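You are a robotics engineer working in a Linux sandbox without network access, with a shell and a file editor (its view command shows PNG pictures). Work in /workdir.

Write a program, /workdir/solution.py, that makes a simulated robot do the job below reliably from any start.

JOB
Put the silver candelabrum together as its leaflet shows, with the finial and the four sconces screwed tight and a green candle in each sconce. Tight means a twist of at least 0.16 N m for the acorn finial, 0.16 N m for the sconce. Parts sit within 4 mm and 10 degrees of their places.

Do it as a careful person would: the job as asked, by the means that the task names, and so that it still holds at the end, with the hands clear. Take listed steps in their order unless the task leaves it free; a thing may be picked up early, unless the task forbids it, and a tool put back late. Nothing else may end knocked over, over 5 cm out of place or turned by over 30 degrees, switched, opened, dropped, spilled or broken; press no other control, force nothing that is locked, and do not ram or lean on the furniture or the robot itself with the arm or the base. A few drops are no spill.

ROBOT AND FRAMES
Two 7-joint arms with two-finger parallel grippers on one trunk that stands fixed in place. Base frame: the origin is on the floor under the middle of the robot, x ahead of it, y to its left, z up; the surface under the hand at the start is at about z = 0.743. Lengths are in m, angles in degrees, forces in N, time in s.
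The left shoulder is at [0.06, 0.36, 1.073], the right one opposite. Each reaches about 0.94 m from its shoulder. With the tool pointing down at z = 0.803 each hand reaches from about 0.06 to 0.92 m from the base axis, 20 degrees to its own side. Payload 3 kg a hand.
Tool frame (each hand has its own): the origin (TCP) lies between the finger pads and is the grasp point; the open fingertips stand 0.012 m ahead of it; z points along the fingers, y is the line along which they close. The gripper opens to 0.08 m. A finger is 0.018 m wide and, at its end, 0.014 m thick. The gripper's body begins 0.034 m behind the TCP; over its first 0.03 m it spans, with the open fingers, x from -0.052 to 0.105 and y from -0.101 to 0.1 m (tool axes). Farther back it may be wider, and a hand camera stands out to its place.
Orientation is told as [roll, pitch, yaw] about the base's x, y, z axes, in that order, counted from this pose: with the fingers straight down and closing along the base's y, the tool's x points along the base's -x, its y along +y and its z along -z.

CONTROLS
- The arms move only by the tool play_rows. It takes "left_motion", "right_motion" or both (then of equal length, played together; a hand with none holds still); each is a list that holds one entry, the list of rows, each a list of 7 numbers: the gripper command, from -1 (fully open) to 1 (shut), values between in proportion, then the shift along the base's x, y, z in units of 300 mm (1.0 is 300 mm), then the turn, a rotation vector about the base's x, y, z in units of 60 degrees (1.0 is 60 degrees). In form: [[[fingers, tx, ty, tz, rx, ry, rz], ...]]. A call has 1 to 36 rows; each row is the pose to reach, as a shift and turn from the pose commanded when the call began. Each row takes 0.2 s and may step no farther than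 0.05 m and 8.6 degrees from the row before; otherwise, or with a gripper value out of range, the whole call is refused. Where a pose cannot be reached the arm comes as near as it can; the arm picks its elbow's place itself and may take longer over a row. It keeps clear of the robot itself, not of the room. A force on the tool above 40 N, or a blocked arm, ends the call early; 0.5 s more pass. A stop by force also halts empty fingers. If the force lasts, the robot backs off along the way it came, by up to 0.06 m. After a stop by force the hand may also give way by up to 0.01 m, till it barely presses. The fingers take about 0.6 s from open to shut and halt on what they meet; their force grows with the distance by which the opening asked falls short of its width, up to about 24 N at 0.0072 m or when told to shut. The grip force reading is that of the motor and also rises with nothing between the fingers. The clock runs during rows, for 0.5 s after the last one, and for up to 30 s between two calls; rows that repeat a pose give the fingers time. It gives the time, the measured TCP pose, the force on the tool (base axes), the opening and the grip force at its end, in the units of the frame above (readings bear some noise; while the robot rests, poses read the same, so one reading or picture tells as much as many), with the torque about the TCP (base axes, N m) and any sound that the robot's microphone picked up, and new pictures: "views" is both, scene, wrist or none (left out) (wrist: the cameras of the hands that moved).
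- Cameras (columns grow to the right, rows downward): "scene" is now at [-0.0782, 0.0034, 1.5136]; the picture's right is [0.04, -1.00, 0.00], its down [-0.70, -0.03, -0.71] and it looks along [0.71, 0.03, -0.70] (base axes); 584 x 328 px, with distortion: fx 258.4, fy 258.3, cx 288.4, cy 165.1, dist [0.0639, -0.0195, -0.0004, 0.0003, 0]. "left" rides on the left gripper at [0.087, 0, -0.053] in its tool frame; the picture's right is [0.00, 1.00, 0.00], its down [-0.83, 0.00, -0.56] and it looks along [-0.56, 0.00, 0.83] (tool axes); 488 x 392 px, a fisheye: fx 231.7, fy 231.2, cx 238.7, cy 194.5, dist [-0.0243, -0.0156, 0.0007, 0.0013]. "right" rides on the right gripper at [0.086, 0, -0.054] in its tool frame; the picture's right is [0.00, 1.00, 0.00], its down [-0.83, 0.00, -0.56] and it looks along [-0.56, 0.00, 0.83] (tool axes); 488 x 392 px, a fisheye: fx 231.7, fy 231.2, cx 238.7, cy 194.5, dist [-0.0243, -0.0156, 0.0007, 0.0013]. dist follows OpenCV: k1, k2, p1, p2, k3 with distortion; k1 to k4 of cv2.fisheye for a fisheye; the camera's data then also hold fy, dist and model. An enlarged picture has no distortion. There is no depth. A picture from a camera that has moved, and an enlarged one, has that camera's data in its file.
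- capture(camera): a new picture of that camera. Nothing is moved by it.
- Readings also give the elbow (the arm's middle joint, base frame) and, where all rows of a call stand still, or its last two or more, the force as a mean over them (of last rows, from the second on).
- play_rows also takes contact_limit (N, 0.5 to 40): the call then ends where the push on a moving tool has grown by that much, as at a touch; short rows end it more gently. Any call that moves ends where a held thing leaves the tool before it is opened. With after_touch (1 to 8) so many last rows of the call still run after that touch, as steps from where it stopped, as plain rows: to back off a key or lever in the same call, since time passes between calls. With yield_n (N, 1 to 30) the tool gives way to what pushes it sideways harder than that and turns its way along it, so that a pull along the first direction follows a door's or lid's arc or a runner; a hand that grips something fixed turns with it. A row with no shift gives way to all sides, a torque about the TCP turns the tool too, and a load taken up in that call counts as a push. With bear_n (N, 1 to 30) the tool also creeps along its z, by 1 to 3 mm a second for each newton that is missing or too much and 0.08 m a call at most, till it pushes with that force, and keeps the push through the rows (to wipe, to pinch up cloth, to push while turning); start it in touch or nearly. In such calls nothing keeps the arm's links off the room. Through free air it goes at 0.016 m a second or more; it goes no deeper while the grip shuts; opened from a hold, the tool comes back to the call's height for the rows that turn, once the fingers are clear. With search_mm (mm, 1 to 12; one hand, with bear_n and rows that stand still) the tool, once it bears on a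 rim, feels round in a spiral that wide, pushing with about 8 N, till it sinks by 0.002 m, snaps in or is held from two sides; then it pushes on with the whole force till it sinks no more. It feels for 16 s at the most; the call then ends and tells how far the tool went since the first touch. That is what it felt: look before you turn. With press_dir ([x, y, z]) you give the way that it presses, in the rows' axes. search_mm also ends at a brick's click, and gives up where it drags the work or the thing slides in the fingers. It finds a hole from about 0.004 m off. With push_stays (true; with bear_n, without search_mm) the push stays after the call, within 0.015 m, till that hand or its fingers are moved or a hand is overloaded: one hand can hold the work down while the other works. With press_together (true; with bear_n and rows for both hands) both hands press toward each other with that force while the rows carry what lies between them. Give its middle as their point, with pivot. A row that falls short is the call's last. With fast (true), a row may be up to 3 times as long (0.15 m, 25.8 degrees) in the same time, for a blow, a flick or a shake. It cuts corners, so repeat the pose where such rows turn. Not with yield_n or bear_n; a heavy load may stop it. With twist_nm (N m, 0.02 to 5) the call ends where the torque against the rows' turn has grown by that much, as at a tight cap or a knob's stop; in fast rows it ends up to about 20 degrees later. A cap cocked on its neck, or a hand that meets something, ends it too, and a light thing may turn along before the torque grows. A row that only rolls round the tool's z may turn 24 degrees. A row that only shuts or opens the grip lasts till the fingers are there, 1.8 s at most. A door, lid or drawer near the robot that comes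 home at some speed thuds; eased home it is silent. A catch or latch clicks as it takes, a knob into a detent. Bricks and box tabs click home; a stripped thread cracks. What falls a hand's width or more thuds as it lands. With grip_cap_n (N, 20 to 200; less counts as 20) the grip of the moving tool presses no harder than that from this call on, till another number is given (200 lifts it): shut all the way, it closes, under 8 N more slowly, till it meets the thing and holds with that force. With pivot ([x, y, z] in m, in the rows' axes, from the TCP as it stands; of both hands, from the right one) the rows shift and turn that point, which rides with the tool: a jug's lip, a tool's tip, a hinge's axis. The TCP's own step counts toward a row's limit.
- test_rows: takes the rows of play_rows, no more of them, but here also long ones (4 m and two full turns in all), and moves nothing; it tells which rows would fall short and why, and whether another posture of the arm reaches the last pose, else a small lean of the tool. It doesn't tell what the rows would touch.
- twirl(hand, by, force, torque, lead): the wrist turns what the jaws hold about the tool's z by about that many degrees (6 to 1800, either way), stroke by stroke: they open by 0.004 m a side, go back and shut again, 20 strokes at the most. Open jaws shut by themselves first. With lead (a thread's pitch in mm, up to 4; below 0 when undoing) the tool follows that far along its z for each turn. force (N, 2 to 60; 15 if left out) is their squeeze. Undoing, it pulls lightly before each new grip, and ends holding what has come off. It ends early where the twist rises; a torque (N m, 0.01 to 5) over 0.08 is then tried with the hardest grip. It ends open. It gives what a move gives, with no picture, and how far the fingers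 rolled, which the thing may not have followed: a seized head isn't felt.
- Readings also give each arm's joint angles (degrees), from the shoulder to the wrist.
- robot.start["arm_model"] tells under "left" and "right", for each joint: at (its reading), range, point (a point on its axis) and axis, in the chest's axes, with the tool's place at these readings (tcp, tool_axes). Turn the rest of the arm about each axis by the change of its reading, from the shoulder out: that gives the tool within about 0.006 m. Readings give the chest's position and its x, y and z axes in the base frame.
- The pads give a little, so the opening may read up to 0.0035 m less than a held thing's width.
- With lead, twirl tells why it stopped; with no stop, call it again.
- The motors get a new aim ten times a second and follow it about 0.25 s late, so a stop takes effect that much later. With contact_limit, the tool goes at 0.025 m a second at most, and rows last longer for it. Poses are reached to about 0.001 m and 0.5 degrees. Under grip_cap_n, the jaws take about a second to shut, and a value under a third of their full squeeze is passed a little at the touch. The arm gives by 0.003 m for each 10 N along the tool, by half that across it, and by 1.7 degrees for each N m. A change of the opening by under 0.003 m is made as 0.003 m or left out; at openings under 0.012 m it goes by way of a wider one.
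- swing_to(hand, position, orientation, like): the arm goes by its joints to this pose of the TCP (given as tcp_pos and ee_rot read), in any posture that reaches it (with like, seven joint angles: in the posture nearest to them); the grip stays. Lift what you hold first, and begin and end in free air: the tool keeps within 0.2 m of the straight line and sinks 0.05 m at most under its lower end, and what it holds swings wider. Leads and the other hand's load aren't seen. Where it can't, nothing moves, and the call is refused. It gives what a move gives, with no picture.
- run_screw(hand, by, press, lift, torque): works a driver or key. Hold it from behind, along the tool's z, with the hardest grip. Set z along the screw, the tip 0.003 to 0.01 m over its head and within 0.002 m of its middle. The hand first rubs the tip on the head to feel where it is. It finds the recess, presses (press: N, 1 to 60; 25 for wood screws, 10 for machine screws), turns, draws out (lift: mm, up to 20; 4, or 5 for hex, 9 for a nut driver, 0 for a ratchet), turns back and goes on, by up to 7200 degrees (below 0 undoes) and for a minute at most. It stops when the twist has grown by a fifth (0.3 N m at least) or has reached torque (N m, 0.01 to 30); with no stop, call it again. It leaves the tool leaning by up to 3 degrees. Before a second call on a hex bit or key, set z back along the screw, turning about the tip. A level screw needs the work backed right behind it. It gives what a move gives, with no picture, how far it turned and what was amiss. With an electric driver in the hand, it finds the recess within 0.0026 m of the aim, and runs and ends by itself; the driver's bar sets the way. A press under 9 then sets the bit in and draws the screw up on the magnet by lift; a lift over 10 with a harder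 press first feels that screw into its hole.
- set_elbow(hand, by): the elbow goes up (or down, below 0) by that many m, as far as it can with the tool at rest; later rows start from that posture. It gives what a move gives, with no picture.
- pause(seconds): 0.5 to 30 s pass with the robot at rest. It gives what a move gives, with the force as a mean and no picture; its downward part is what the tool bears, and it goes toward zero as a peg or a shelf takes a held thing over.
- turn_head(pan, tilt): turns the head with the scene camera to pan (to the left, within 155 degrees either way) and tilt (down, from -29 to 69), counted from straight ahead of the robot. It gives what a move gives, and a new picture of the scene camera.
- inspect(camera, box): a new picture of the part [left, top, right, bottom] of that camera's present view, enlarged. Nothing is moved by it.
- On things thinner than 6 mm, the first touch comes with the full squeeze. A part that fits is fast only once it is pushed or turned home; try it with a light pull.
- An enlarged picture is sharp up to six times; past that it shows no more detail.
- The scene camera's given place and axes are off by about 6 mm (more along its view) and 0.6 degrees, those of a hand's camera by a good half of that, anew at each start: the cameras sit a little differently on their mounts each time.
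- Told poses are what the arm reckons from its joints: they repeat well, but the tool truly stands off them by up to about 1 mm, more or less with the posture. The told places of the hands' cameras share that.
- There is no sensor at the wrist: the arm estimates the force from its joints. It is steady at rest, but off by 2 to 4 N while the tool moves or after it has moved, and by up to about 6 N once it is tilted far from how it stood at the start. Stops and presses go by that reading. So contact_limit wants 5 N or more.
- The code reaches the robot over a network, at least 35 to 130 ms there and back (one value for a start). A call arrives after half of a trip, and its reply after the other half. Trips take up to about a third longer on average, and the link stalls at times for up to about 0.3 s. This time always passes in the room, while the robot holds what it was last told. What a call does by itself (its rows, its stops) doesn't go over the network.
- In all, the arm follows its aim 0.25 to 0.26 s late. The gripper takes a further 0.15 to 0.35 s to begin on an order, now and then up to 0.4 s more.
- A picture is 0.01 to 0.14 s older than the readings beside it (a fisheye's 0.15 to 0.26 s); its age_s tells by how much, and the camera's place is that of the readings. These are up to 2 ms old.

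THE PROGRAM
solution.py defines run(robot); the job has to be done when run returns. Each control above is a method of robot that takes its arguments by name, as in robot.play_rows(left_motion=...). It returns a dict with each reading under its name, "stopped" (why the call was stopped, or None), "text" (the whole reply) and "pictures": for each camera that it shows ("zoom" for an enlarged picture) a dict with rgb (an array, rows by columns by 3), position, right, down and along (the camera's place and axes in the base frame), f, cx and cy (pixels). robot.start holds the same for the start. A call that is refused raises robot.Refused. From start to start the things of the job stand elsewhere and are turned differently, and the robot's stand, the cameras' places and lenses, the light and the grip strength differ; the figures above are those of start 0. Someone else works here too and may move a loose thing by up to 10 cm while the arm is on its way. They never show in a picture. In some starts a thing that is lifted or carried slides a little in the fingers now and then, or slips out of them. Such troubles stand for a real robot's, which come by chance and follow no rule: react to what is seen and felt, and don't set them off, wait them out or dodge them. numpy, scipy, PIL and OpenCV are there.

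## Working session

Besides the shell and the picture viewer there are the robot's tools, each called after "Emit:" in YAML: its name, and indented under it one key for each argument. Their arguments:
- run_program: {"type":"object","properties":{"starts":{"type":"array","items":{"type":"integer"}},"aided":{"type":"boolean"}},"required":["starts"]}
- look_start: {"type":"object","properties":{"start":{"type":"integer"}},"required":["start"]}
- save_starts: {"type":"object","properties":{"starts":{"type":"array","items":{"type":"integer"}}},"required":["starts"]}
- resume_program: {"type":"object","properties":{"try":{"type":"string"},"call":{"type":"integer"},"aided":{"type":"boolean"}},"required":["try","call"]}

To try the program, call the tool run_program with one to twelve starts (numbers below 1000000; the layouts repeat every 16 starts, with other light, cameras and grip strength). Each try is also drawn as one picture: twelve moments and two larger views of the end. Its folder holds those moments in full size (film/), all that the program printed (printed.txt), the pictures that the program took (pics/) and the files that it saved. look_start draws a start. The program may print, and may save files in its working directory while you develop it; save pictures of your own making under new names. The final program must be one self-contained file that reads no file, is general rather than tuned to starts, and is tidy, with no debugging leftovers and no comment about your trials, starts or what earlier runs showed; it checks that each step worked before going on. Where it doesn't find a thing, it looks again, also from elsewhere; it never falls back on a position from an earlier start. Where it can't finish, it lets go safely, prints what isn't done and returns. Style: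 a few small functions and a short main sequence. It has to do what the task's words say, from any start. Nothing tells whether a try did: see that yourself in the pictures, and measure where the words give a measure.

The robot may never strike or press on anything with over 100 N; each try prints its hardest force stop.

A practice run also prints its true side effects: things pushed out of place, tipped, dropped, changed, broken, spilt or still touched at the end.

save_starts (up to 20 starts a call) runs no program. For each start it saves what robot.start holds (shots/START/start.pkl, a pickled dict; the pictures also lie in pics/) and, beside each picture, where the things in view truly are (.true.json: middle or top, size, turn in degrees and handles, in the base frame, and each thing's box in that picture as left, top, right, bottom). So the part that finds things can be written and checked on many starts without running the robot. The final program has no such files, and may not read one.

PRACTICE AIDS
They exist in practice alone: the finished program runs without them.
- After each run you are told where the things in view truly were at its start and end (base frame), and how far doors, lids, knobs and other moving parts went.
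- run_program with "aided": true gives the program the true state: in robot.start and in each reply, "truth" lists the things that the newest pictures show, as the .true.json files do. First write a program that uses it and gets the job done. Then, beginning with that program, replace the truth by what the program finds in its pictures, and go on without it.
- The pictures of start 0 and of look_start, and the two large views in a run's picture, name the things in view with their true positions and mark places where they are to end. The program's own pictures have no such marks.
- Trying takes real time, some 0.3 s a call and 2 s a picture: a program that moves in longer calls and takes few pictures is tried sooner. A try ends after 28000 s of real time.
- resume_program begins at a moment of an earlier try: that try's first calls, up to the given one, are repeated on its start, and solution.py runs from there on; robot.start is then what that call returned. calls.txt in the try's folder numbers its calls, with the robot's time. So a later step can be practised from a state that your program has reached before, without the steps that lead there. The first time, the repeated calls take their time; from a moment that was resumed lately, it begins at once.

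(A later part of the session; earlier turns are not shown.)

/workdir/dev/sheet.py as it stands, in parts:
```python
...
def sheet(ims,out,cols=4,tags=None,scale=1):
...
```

```bash
cd /workdir && cat dev/lib0.py dev/lib1.py dev/e5.py dev/sheet.py dev/vis.py dev/t1.py dev/meas.py
```

```text
import numpy as np, cv2, pickle, time, os
from scipy.spatial.transform import Rotation as Rot
DOWN=np.diag([-1.,1,-1])
def rot(yaw,pitch=0,roll=0): return Rot.from_euler('xyz',[roll,pitch,yaw],degrees=True).as_matrix()@DOWN
def project(p,P):
    P=np.atleast_2d(P)-p['position']
    c=P@np.array([p['right'],p['down'],p['along']]).T
    r=np.hypot(c[:,0],c[:,1])+1e-12
    if p.get('model')=='fisheye':
        t=np.arctan2(r,c[:,2]); k=p['dist']
        s=t*(1+k[0]*t**2+k[1]*t**4+k[2]*t**6+k[3]*t**8)/r
    elif p.get('model')=='radial':
        q=(r/c[:,2])**2;k=p['dist']; s=(1+k[0]*q+k[1]*q*q)/c[:,2]
    else: s=1/c[:,2]
    return np.c_[p['cx']+p['f']*s*c[:,0],p['cy']+p.get('fy',p['f'])*s*c[:,1]]
LOG=[]
class Arm:
    def __init__(s,robot,side):
        s.robot=robot; s.side=side; s.read(robot.start); s.p=s.pos.copy(); s.R=s.Rm.copy(); s.g=-1 if s.width>0.078 else 1
        s.cam=None
    def read(s,r):
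        s.last=r; k=s.side
        s.pos=np.array(r[k+'_tcp_pos']); e=r[k+'_ee_rot']; s.Rm=rot(e[2],e[1],e[0]); s.width=r[k+'_grip_width']; s.force=np.array(r[k+'_ft_force'])
    def say(s,tag):
        r=s.last;k=s.side
        extra=[l for l in r['text'].split('\n') if not l.startswith(('left_','right_','left j','right j','stopped in','stops so','chest','head','time_s'))]
        print(tag,k,'t',r['time_s'],'cmd',np.round(s.p,4),'pos',r[k+'_tcp_pos'],r[k+'_ee_rot'],'F',r[k+'_ft_force'],'M',r[k+'_moment'],'w',s.width,r[k+'_grip_force'],r['stopped'],extra,flush=True)
    def sync(s): s.p=s.pos.copy(); s.R=s.Rm.copy()
    def move(s,p=None,R=None,w=None,step=0.045,turn=8,hold=0,**kw):
        p=s.p if p is None else np.array(p,float); R=s.R if R is None else R
        if w is not None: s.g=1-w/0.04
        while True:
            d=p-s.p; v=Rot.from_matrix(R@s.R.T).as_rotvec(degrees=True)
            n=max(1,int(np.ceil(max(np.linalg.norm(d)/step,np.linalg.norm(v)/turn))))
            m=min(n,36-hold)
            rows=[[float(s.g),*(d*i/n/0.3).tolist(),*(v*i/n/60).tolist()] for i in range(1,m+1)]
            r=s.robot.play_rows(**{s.side+'_motion':[rows+rows[-1:]*hold]},**kw); s.read(r)
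            s.p=s.p+d*m/n; s.R=Rot.from_rotvec(v*m/n,degrees=True).as_matrix()@s.R
            if r['stopped'] or 'bear_n' in kw: s.sync(); return r
            if m==n: return r
    def view(s):
        if s.cam is None:
            c=s.robot.capture(camera=s.side)['pictures'][s.side]
            s.cam=dict(c); s.cam['position']=s.Rm.T@(c['position']-s.pos)
            for a in('right','down','along'): s.cam[a]=s.Rm.T@c[a]
        c=dict(s.cam); c['position']=s.pos+s.Rm@c['position']
        for a in('right','down','along'): c[a]=s.Rm@c[a]
        return c
    def zoom(s,P,z,tag=''):
        u,v=project(s.view(),P)[0]; w,h=244/z,196/z
        u=np.clip(u,w,488-w); v=np.clip(v,h,392-h)
        r=s.robot.inspect(camera=s.side,box=[float(x) for x in(u-w,v-h,u+w,v+h)])
        pic=r['pictures']['zoom']; LOG.append(dict(tag=tag,pic=pic,pos=s.pos.copy(),R=s.Rm.copy(),truth=r.get('truth'),aim=np.array(P),side=s.side))
        return pic
def things(r):
    T={}
    for t in r['truth']: T.setdefault(t['name'].split()[-1],[]).append(t)
    return T
def dump(): pickle.dump(LOG,open('log.pkl','wb'))
class Dev:
    def __init__(s,robot):
        s.robot=robot; s.L=Arm(robot,'left'); s.R=Arm(robot,'right')
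        r=robot.capture(camera='scene'); s.scene=r['pictures']['scene']; s.T=things(r)
    def snap(s,A,tag,p,z=4,names=(),scene=True):
        A.zoom(p,z,tag)
        for t in LOG[-1]['truth'] or []:
            if t['name'].split()[-1] in names and np.hypot(*(t['centre']-p)[:2])<0.13: print('   TRUE',t['name'],t['centre'],t['yaw'],t['tilt'],t['foot_top_z'])
        if scene:
            u,v=project(s.scene,p)[0]
            r=s.robot.inspect(camera='scene',box=[u-45,v-25,u+45,v+25]); LOG.append(dict(tag=tag,pic=r['pictures']['zoom']))
    def where(s,A,name,p):
        T=things(s.robot.capture(camera=A.side))[name]
        t=min(T,key=lambda t:np.hypot(*(np.array(t['centre'][:2])-p[:2]))); print('   where',name,t['centre'],t['yaw'],t['tilt'])
        q=np.array(t['centre'][:2])+[0,-0.0006]
        return (q if np.hypot(*(q-p[:2]))>0.0012 else np.array(p[:2])),t['yaw']
    def take(s,A,name,xy,z,top,R,w,lift):
        while True:
            A.move([*xy,max(A.p[2],top+0.03)],R,w=w); A.move([*xy,top+0.02],hold=2)
            q,yaw=s.where(A,name,xy)
            if not np.allclose(q,xy): xy=q; continue
            r=A.move([*xy,z],contact_limit=8,step=0.005,hold=2); A.say('at '+name); q,yaw=s.where(A,name,xy)
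            if not np.allclose(q,xy): A.move([*xy,top+0.03]); xy=q; continue
            assert not r['stopped']
            A.move(w=0); A.say('grip')
            A.move(A.p+[0,0,lift],step=0.02,hold=2); A.say('lift')
            if A.width>0.004: return xy,yaw
def run(robot):
  try:
    robot.start.update(robot.pause(seconds=0.5))
    D=Dev(robot); z0=0.7413; L=D.L; Rr=D.R
    def P(xy,h): return np.array([xy[0],xy[1],z0+h])
    def turn(A,a,**k): return A.move(R=Rot.from_euler('z',-a,degrees=True).as_matrix()@A.R,**k)
    def tq(A,tag): print(tag,A.last[A.side+'_ee_rot'][2],A.last[A.side+'_moment'],A.force,A.last['stopped'],[l for l in A.last['text'].split('\n') if 'heard' in l])
    def snap(*a,**k): D.snap(Rr,*a,**k)
    stud=Rr.p[:2].copy()
    for i in range(3):
        t=time.time()
        Rr.read(robot.twirl(hand='right',by=1800,force=15,torque=0.25,lead=1)); Rr.sync(); Rr.say('twirl'); print(time.time()-t); snap('sconce',Rr.pos,4,['sconce','foot'])
        if Rr.last['stopped']: break
    Rr.g=0.1; tq(Rr,'open'); Rr.move(R=rot(60)); tq(Rr,'open'); Rr.move(w=0)
    for i in range(5):
        turn(Rr,1); tq(Rr,'step')
    snap('sconce',Rr.pos,4,['sconce','foot'])
    Rr.move(w=0.05); tq(Rr,'open'); Rr.move(P(stud,.25))
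    Rr.move([.655,-.1787,z0+.25],rot(-20))
    c,_=D.take(Rr,'candle',[.655,-.1787],z0+.085,z0+.11,rot(-20),0.045,.2); snap('candle',Rr.pos-[0,0,.03],3,['candle'])
    Rr.move(P(stud,.285),rot(45)); Rr.move(P(stud,.08+.181),hold=2); Rr.say('over');snap('candle',Rr.pos-[0,0,.03],3,['candle','sconce'])
    Rr.move(P(stud,.08+.14),contact_limit=10,step=.002,hold=2); Rr.say('on');snap('candle',Rr.pos-[0,0,.03],3,['candle','foot'])
    Rr.move(w=.045); Rr.move(P(stud,.3)); snap('candle',P(stud,.2),4,['candle','foot'])
    Rr.move([.6,-.2,z0+.3],rot(110)); Rr.move([.6,-.2,z0+.25],rot(200)); 
    Rr.move([.85,-.09,z0+.14],rot(200,35),hold=2); Rr.say('far'); print(Rr.last['text'])
    for tilt in(10,20,30,40):
      for x in (.86,.88,.9,.91):
        d=np.array([x,-.085,z0+.028])-Rr.p; v=Rot.from_matrix(rot(200,tilt)@Rr.R.T).as_rotvec(degrees=True)
        r=robot.test_rows(right_motion=[[[0,*(d/.3).tolist(),*(v/60).tolist()]]]); print(tilt,x,r['text'])
    print(r)
  finally: dump()
import sys,pickle,cv2,numpy as np
def sheet(ims,out,cols=4,tags=None,scale=1):
    h=max(i.shape[0] for i in ims); w=max(i.shape[1] for i in ims)
    rows=(len(ims)+cols-1)//cols; M=np.zeros((rows*h,cols*w,3),np.uint8)
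    for k,i in enumerate(ims):
        i=np.ascontiguousarray(i).copy()
        if tags: cv2.putText(i,str(tags[k]),(4,int(16/scale)),0,0.5/scale,(255,255,0),1 if scale>0.7 else 2)
        M[k//cols*h:k//cols*h+i.shape[0],k%cols*w:k%cols*w+i.shape[1]]=i
    if scale!=1: M=cv2.resize(M,None,fx=scale,fy=scale,interpolation=cv2.INTER_AREA)
    cv2.imwrite(out,M[...,::-1])
if __name__=='__main__':
    L=pickle.load(open(sys.argv[1]+'/log.pkl','rb'))
    idx=eval(sys.argv[2]) if len(sys.argv)>2 and sys.argv[2] else range(len(L))
    sc=float(sys.argv[3]) if len(sys.argv)>3 else 1
    sheet([L[i]['pic']['rgb'] for i in idx],'tmp/a.png',min(len(idx),int(4/sc)),[f"{i} {L[i]['tag']}" for i in idx],sc)
import sys,pickle,time; sys.path[:0]=['dev','src']
import numpy as np, cv2
from sheet import sheet
def draw(V,pic,kind,frame,im=None,col=(0,255,255)):
    im=np.ascontiguousarray(pic.rgb.astype(np.uint8)) if im is None else im
    got=[]; old=cv2.remap
    def spy(a,at,*r,**k): got.append(at); return old(a,at,*r,**k)
    cv2.remap=spy
    try: pic.match(V.EDGES[kind],frame[None],np.zeros((*im.shape[:2],2),np.float32))
    finally: cv2.remap=old
    for u,v in got[0][0]:
        if abs(u)+abs(v)<1e4: cv2.circle(im,(int(u*16),int(v*16)),20,col,-1,cv2.LINE_AA,4)
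    return im
from vis import *
import a_vision as V
from a_vision import pose
L=pickle.load(open('tmp/cal1.pkl','rb'))
G={'stem':('stem',[.6022,.2197,0],0),'hub':('hub',[.7744,.2852,0],-.7),'stud':('stud',[.7151,.3458,.036],0),'foot':('foot',[.7013,.1174,0],0),'collar':('rod',[.7013,.1174,0],0),'finial':('finial',[.572,.321,0],0),'sconce':('sconce',[.6001,-.1067,-.0008],0),'pan':('pan',[.564,.0342,-.0008],0),'candle':('candle',[.655,-.1787,.0042],0)}
ims=[];tags=[]
for i,l in enumerate(L):
    if l['tag'] not in G: continue
    k,c,y=G[l['tag']]; c=np.array(c)+[0,0,.7413]; p=V.Picture(l['pic']); t=time.time()
    f,s=p.fit(k,pose(c+[.005,-.006,0]),[12,12,0,0,0,45*(k in('hub','rod'))])
    print(i,k,((f[:3,3]-c)*1e3).round(2),round(np.degrees(np.arctan2(f[1,0],f[0,0])),1),round(s,2),round(time.time()-t,2))
    if k in('finial','candle','rod') : ims.append(draw(V,p,k,f)); tags.append(f'{i} {s:.2f}')
sheet(ims,'tmp/a.png',6,tags,0.66)
import sys; sys.path.insert(0,'dev')
from lib0 import *
from sheet import sheet
from scipy.optimize import least_squares
from scipy.ndimage import map_coordinates
L=pickle.load(open('runs/004_start1/log.pkl','rb'))+pickle.load(open('runs/003_start1/log.pkl','rb'))
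def corr(p,x):
    A=np.array([p['right'],p['down'],p['along']]).T
    q=dict(p); q['position']=p['position']+A@x[:3]*1e-3; A=A@Rot.from_rotvec(x[3:],degrees=True).as_matrix()
    q['right'],q['down'],q['along']=A.T; return q
def ortho(p,c,half,res):
    g=np.arange(-half,half+res/2,res); X,Y=np.meshgrid(g,g)
    uv=project(p,np.c_[X.ravel(),Y.ravel(),0*X.ravel()]+c).astype(np.float32).reshape(len(g),len(g),2)
    return cv2.remap(p['rgb'],uv,None,cv2.INTER_LINEAR,borderMode=cv2.BORDER_REPLICATE),g
def ring_search(p,c,r,sign):
    res=2e-4; im,g=ortho(p,c,r+0.015,res); I=cv2.GaussianBlur(np.log(im.mean(2)+10).astype(np.float32),(0,0),1.5)
    gx,gy=cv2.Sobel(I,-1,1,0)/8,cv2.Sobel(I,-1,0,1)/8; m=np.hypot(gx,gy)+0.02; gx/=m; gy/=m
    best=(-1,)
    for rr in r*np.linspace(.85,1.15,16):
        k=int(rr/res)+4; Y,X=np.mgrid[-k:k+1,-k:k+1]; D=np.hypot(X,Y)+1e-9; W=np.exp(-(D-rr/res)**2/2); W/=W.sum()
        S=-sign*(cv2.filter2D(gx,-1,W*X/D)+cv2.filter2D(gy,-1,W*Y/D)); j,i=np.unravel_index(S.argmax(),S.shape)
        if S.max()>best[0]: best=(S.max(),c+[g[i],g[j],0],rr)
    return best
A=np.linspace(0,2*np.pi,60,endpoint=False); U=np.c_[np.cos(A),np.sin(A),0*A]; Tn=np.c_[-np.sin(A),np.cos(A),0*A]
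def edgepts(p,c,r,sign,k=4):
    uv=project(p,c+r*U); t=project(p,c+r*U+1e-5*Tn)-uv; n=np.c_[-t[:,1],t[:,0]]; n/=np.linalg.norm(n,axis=1)[:,None]
    s=np.arange(-k,k+.01,.25); P=uv[:,None]+s[None,:,None]*n[:,None]
    I=cv2.GaussianBlur(p['rgb'].mean(2),(0,0),1); v=map_coordinates(I,[P[...,1],P[...,0]],order=3,mode='nearest'); d=-sign*np.gradient(v,axis=1)
    j=d.argmax(1); ok=(j>0)&(j<len(s)-1)&(d.max(1)>0.5)
    return (uv+s[j][:,None]*n)[ok]
def plane(p,uv,z):
    d=(uv[:,:1]-p['cx'])/p['f']*p['right']+(uv[:,1:]-p['cy'])/p['f']*p['down']+p['along']
    return p['position']+d*((z-p['position'][2])/d[:,2])[:,None]
z0=0.741
F={'left':[('stem',[.602,.221,.07],.013,1),('stem',[.602,.221,.07],.0056,-1),('collar',[.702,.118,.03],.015,1),('hub',[.775,.286,.03],.013,1),('stud',[.7145,.3485,.038],.01,1),('stud2',[.8355,.2235,.038],.01,1),('tip',[.702,.118,.141],.002,1),('foot',[.702,.118,.005],.059,1)],
'right':[('sconce',[.6,-.106,.038],.015,1),('sconce',[.6,-.106,.038],.011,-1),('pan',[.564,.035,.01],.024,1),('pan',[.564,.035,.002],.0038,-1)]}
CAL={}
for side,fs in F.items():
    obs=[]
    for k,(tag,c,r,sg) in enumerate(fs):
        for i,l in enumerate(L):
            if l['tag']==tag:
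                sc,cc,rr=ring_search(l['pic'],np.array(c)+[0,0,z0],r,sg)
                if sc>0.35: obs.append((k,i,edgepts(l['pic'],cc,rr,sg)))
    x0=np.r_[np.zeros(6),np.array([[c[0],c[1],c[2]+z0,r] for _,c,r,_ in fs]).ravel()*1e3]
    def res(x,split=False):
        out=[]
        for k,i,uv in obs:
            q=x[6+4*k:10+4*k]*1e-3; P=plane(corr(L[i]['pic'],x[:6]),uv,q[2]); out.append((np.hypot(*(P[:,:2]-q[:2]).T)-q[3])*1e3)
        return out if split else np.concatenate(out)
    s=least_squares(res,x0,loss='soft_l1',f_scale=0.3); s=least_squares(res,s.x,loss='cauchy',f_scale=0.15)
    print(side,s.x[:6].round(2)); CAL[side]=s.x[:6]
    for k,f in enumerate(fs): print(f[0],(s.x[6+4*k:10+4*k]-[0,0,741,0]).round(2),[(o[1],round(float(np.median(abs(r))),2)) for o,r in zip(obs,res(s.x,True)) if o[0]==k])
for l in L: l['pic']=corr(l['pic'],CAL[l['side']])
pickle.dump(L,open('tmp/cal1.pkl','wb'))
```

View /workdir/start0/pics/000_scene.png

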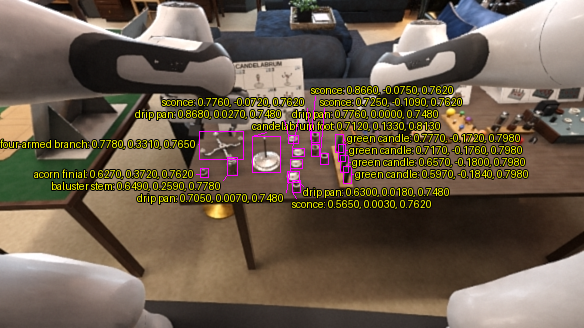

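```bash
cd /workdir && ls shots/0 shots/0/* && python3 - <<'E'
import json,glob
f=sorted(glob.glob('shots/0/**/*scene*.true.json',recursive=True))[0]
T=json.load(open(f))
for t in (T if isinstance(T,list) else T['things']): print(t)
E
```

```text
shots/0/start.pkl

shots/0:
pics
start.pkl

shots/0/pics:
000_left.json
000_left.png
000_left.true.json
000_right.json
000_right.png
000_right.true.json
000_scene.json
000_scene.png
000_scene.true.json
{'name': 'candelabrum foot', 'centre': [0.712, 0.133, 0.813], 'size': [0.12, 0.12, 0.141], 'yaw': -82.0, 'tilt': 0, 'foot_top_z': [0.743, 0.884], 'box': [252, 136, 280, 172]}
{'name': 'baluster stem', 'centre': [0.649, 0.259, 0.778], 'size': [0.039, 0.039, 0.07], 'yaw': -79.0, 'tilt': 0, 'foot_top_z': [0.743, 0.813], 'box': [227, 157, 237, 175]}
{'name': 'four-armed branch', 'centre': [0.778, 0.331, 0.765], 'size': [0.142, 0.142, 0.05], 'yaw': -103.0, 'tilt': 0, 'foot_top_z': [0.74, 0.79], 'box': [199, 131, 243, 159]}
{'name': 'drip pan', 'centre': [0.63, 0.018, 0.748], 'size': [0.048, 0.048, 0.01], 'yaw': -75.0, 'tilt': 0, 'foot_top_z': [0.743, 0.753], 'box': [287, 171, 299, 182]}
{'name': 'green candle', 'centre': [0.597, -0.184, 0.798], 'size': [0.02, 0.019, 0.1], 'yaw': -86.0, 'tilt': 0, 'foot_top_z': [0.748, 0.848], 'box': [343, 166, 351, 183]}
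{'name': 'drip pan', 'centre': [0.705, 0.007, 0.748], 'size': [0.048, 0.048, 0.01], 'yaw': -101.0, 'tilt': 0, 'foot_top_z': [0.743, 0.753], 'box': [290, 159, 302, 168]}
{'name': 'green candle', 'centre': [0.657, -0.18, 0.798], 'size': [0.02, 0.019, 0.1], 'yaw': -86.0, 'tilt': 0, 'foot_top_z': [0.748, 0.848], 'box': [340, 155, 348, 172]}
{'name': 'drip pan', 'centre': [0.776, 0.0, 0.748], 'size': [0.048, 0.048, 0.01], 'yaw': -82.0, 'tilt': 0, 'foot_top_z': [0.743, 0.753], 'box': [292, 148, 304, 156]}
{'name': 'green candle', 'centre': [0.717, -0.176, 0.798], 'size': [0.02, 0.019, 0.1], 'yaw': -86.0, 'tilt': 0, 'foot_top_z': [0.748, 0.848], 'box': [338, 144, 345, 161]}
{'name': 'drip pan', 'centre': [0.868, 0.027, 0.748], 'size': [0.048, 0.048, 0.01], 'yaw': -94.0, 'tilt': 0, 'foot_top_z': [0.743, 0.753], 'box': [288, 135, 298, 143]}
{'name': 'green candle', 'centre': [0.777, -0.172, 0.798], 'size': [0.02, 0.019, 0.1], 'yaw': -86.0, 'tilt': 0, 'foot_top_z': [0.748, 0.848], 'box': [335, 134, 343, 152]}
{'name': 'acorn finial', 'centre': [0.627, 0.372, 0.762], 'size': [0.026, 0.025, 0.038], 'yaw': -104.0, 'tilt': 0, 'foot_top_z': [0.743, 0.781], 'box': [200, 168, 208, 177]}
{'name': 'sconce', 'centre': [0.565, 0.003, 0.762], 'size': [0.03, 0.029, 0.038], 'yaw': -106.0, 'tilt': 0, 'foot_top_z': [0.743, 0.781], 'box': [292, 180, 300, 192]}
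{'name': 'sconce', 'centre': [0.725, -0.109, 0.762], 'size': [0.03, 0.029, 0.038], 'yaw': -74.0, 'tilt': 0, 'foot_top_z': [0.743, 0.781], 'box': [320, 153, 328, 164]}
{'name': 'sconce', 'centre': [0.776, -0.072, 0.762], 'size': [0.03, 0.029, 0.038], 'yaw': -53.0, 'tilt': 0, 'foot_top_z': [0.743, 0.781], 'box': [311, 144, 319, 156]}
{'name': 'sconce', 'centre': [0.866, -0.075, 0.762], 'size': [0.03, 0.029, 0.038], 'yaw': -72.0, 'tilt': 0, 'foot_top_z': [0.743, 0.781], 'box': [311, 132, 319, 142]}
```

View /workdir/tmp/m0.png

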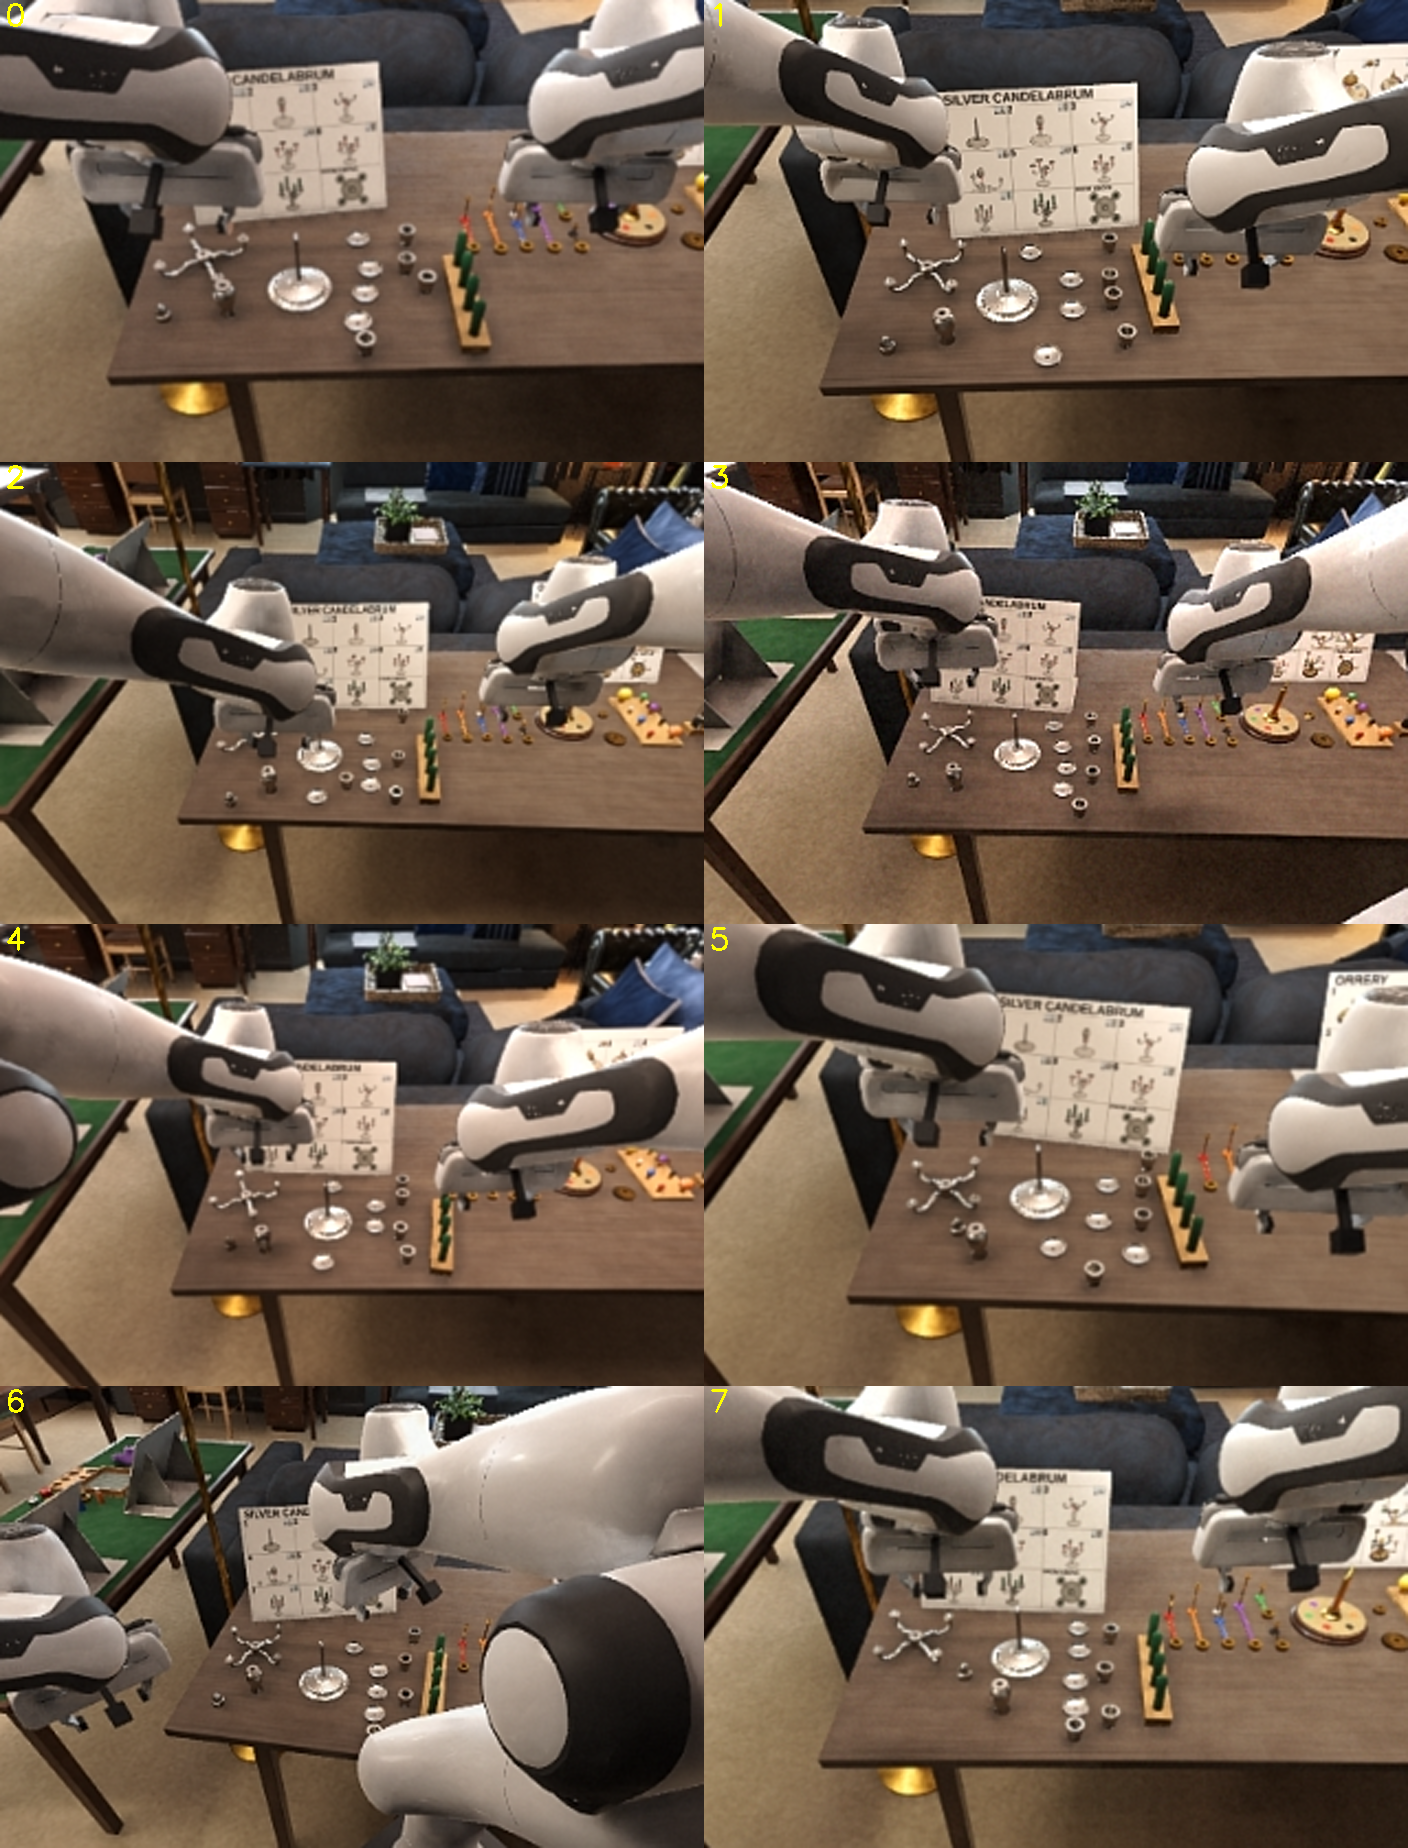

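```bash
cd /workdir && cat > dev/lay.py <<'E'
import json,glob,pickle,numpy as np,cv2,sys
sys.path.insert(0,'dev')
from sheet import sheet
def layout(s):
    T={}
    for f in glob.glob(f'shots/{s}/pics/*.true.json'):
        d=json.load(open(f))
        for t in (d if isinstance(d,list) else d['things']): T[(t['name'],tuple(t['centre']))]=t
    return list(T.values())
if __name__=='__main__':
  ims=[]
  for s in range(16):
    im=np.full((380,500,3),255,np.uint8)
    px=lambda p:(int(220-p[1]*400),int(440-p[0]*400))
    for y in(.36,-.36):
        for r in(.8,.885): cv2.circle(im,px((.06,y)),int(r*400),(200,200,255) if y>0 else (255,200,200),1)
    for t in layout(s):
        k=t['name'].split()[-1]
        cv2.circle(im,px(t['centre']),int({'branch':.096}.get(k,t['size'][0]/2)*400),{'candle':(0,150,0),'pan':(0,0,255),'sconce':(255,0,0)}.get(k,(0,0,0)),1)
    ims.append(im)
  sheet(ims,'tmp/a.png',4,list(range(16)))
E
python3 dev/lay.py; cp tmp/a.png tmp/lay.png; python3 dev/sheet.py runs/007_start1 "" 0.66; cp tmp/a.png tmp/b.png;  python3 dev/sheet.py runs/008_start1 "" 0.66
```

```text
(no output)
```

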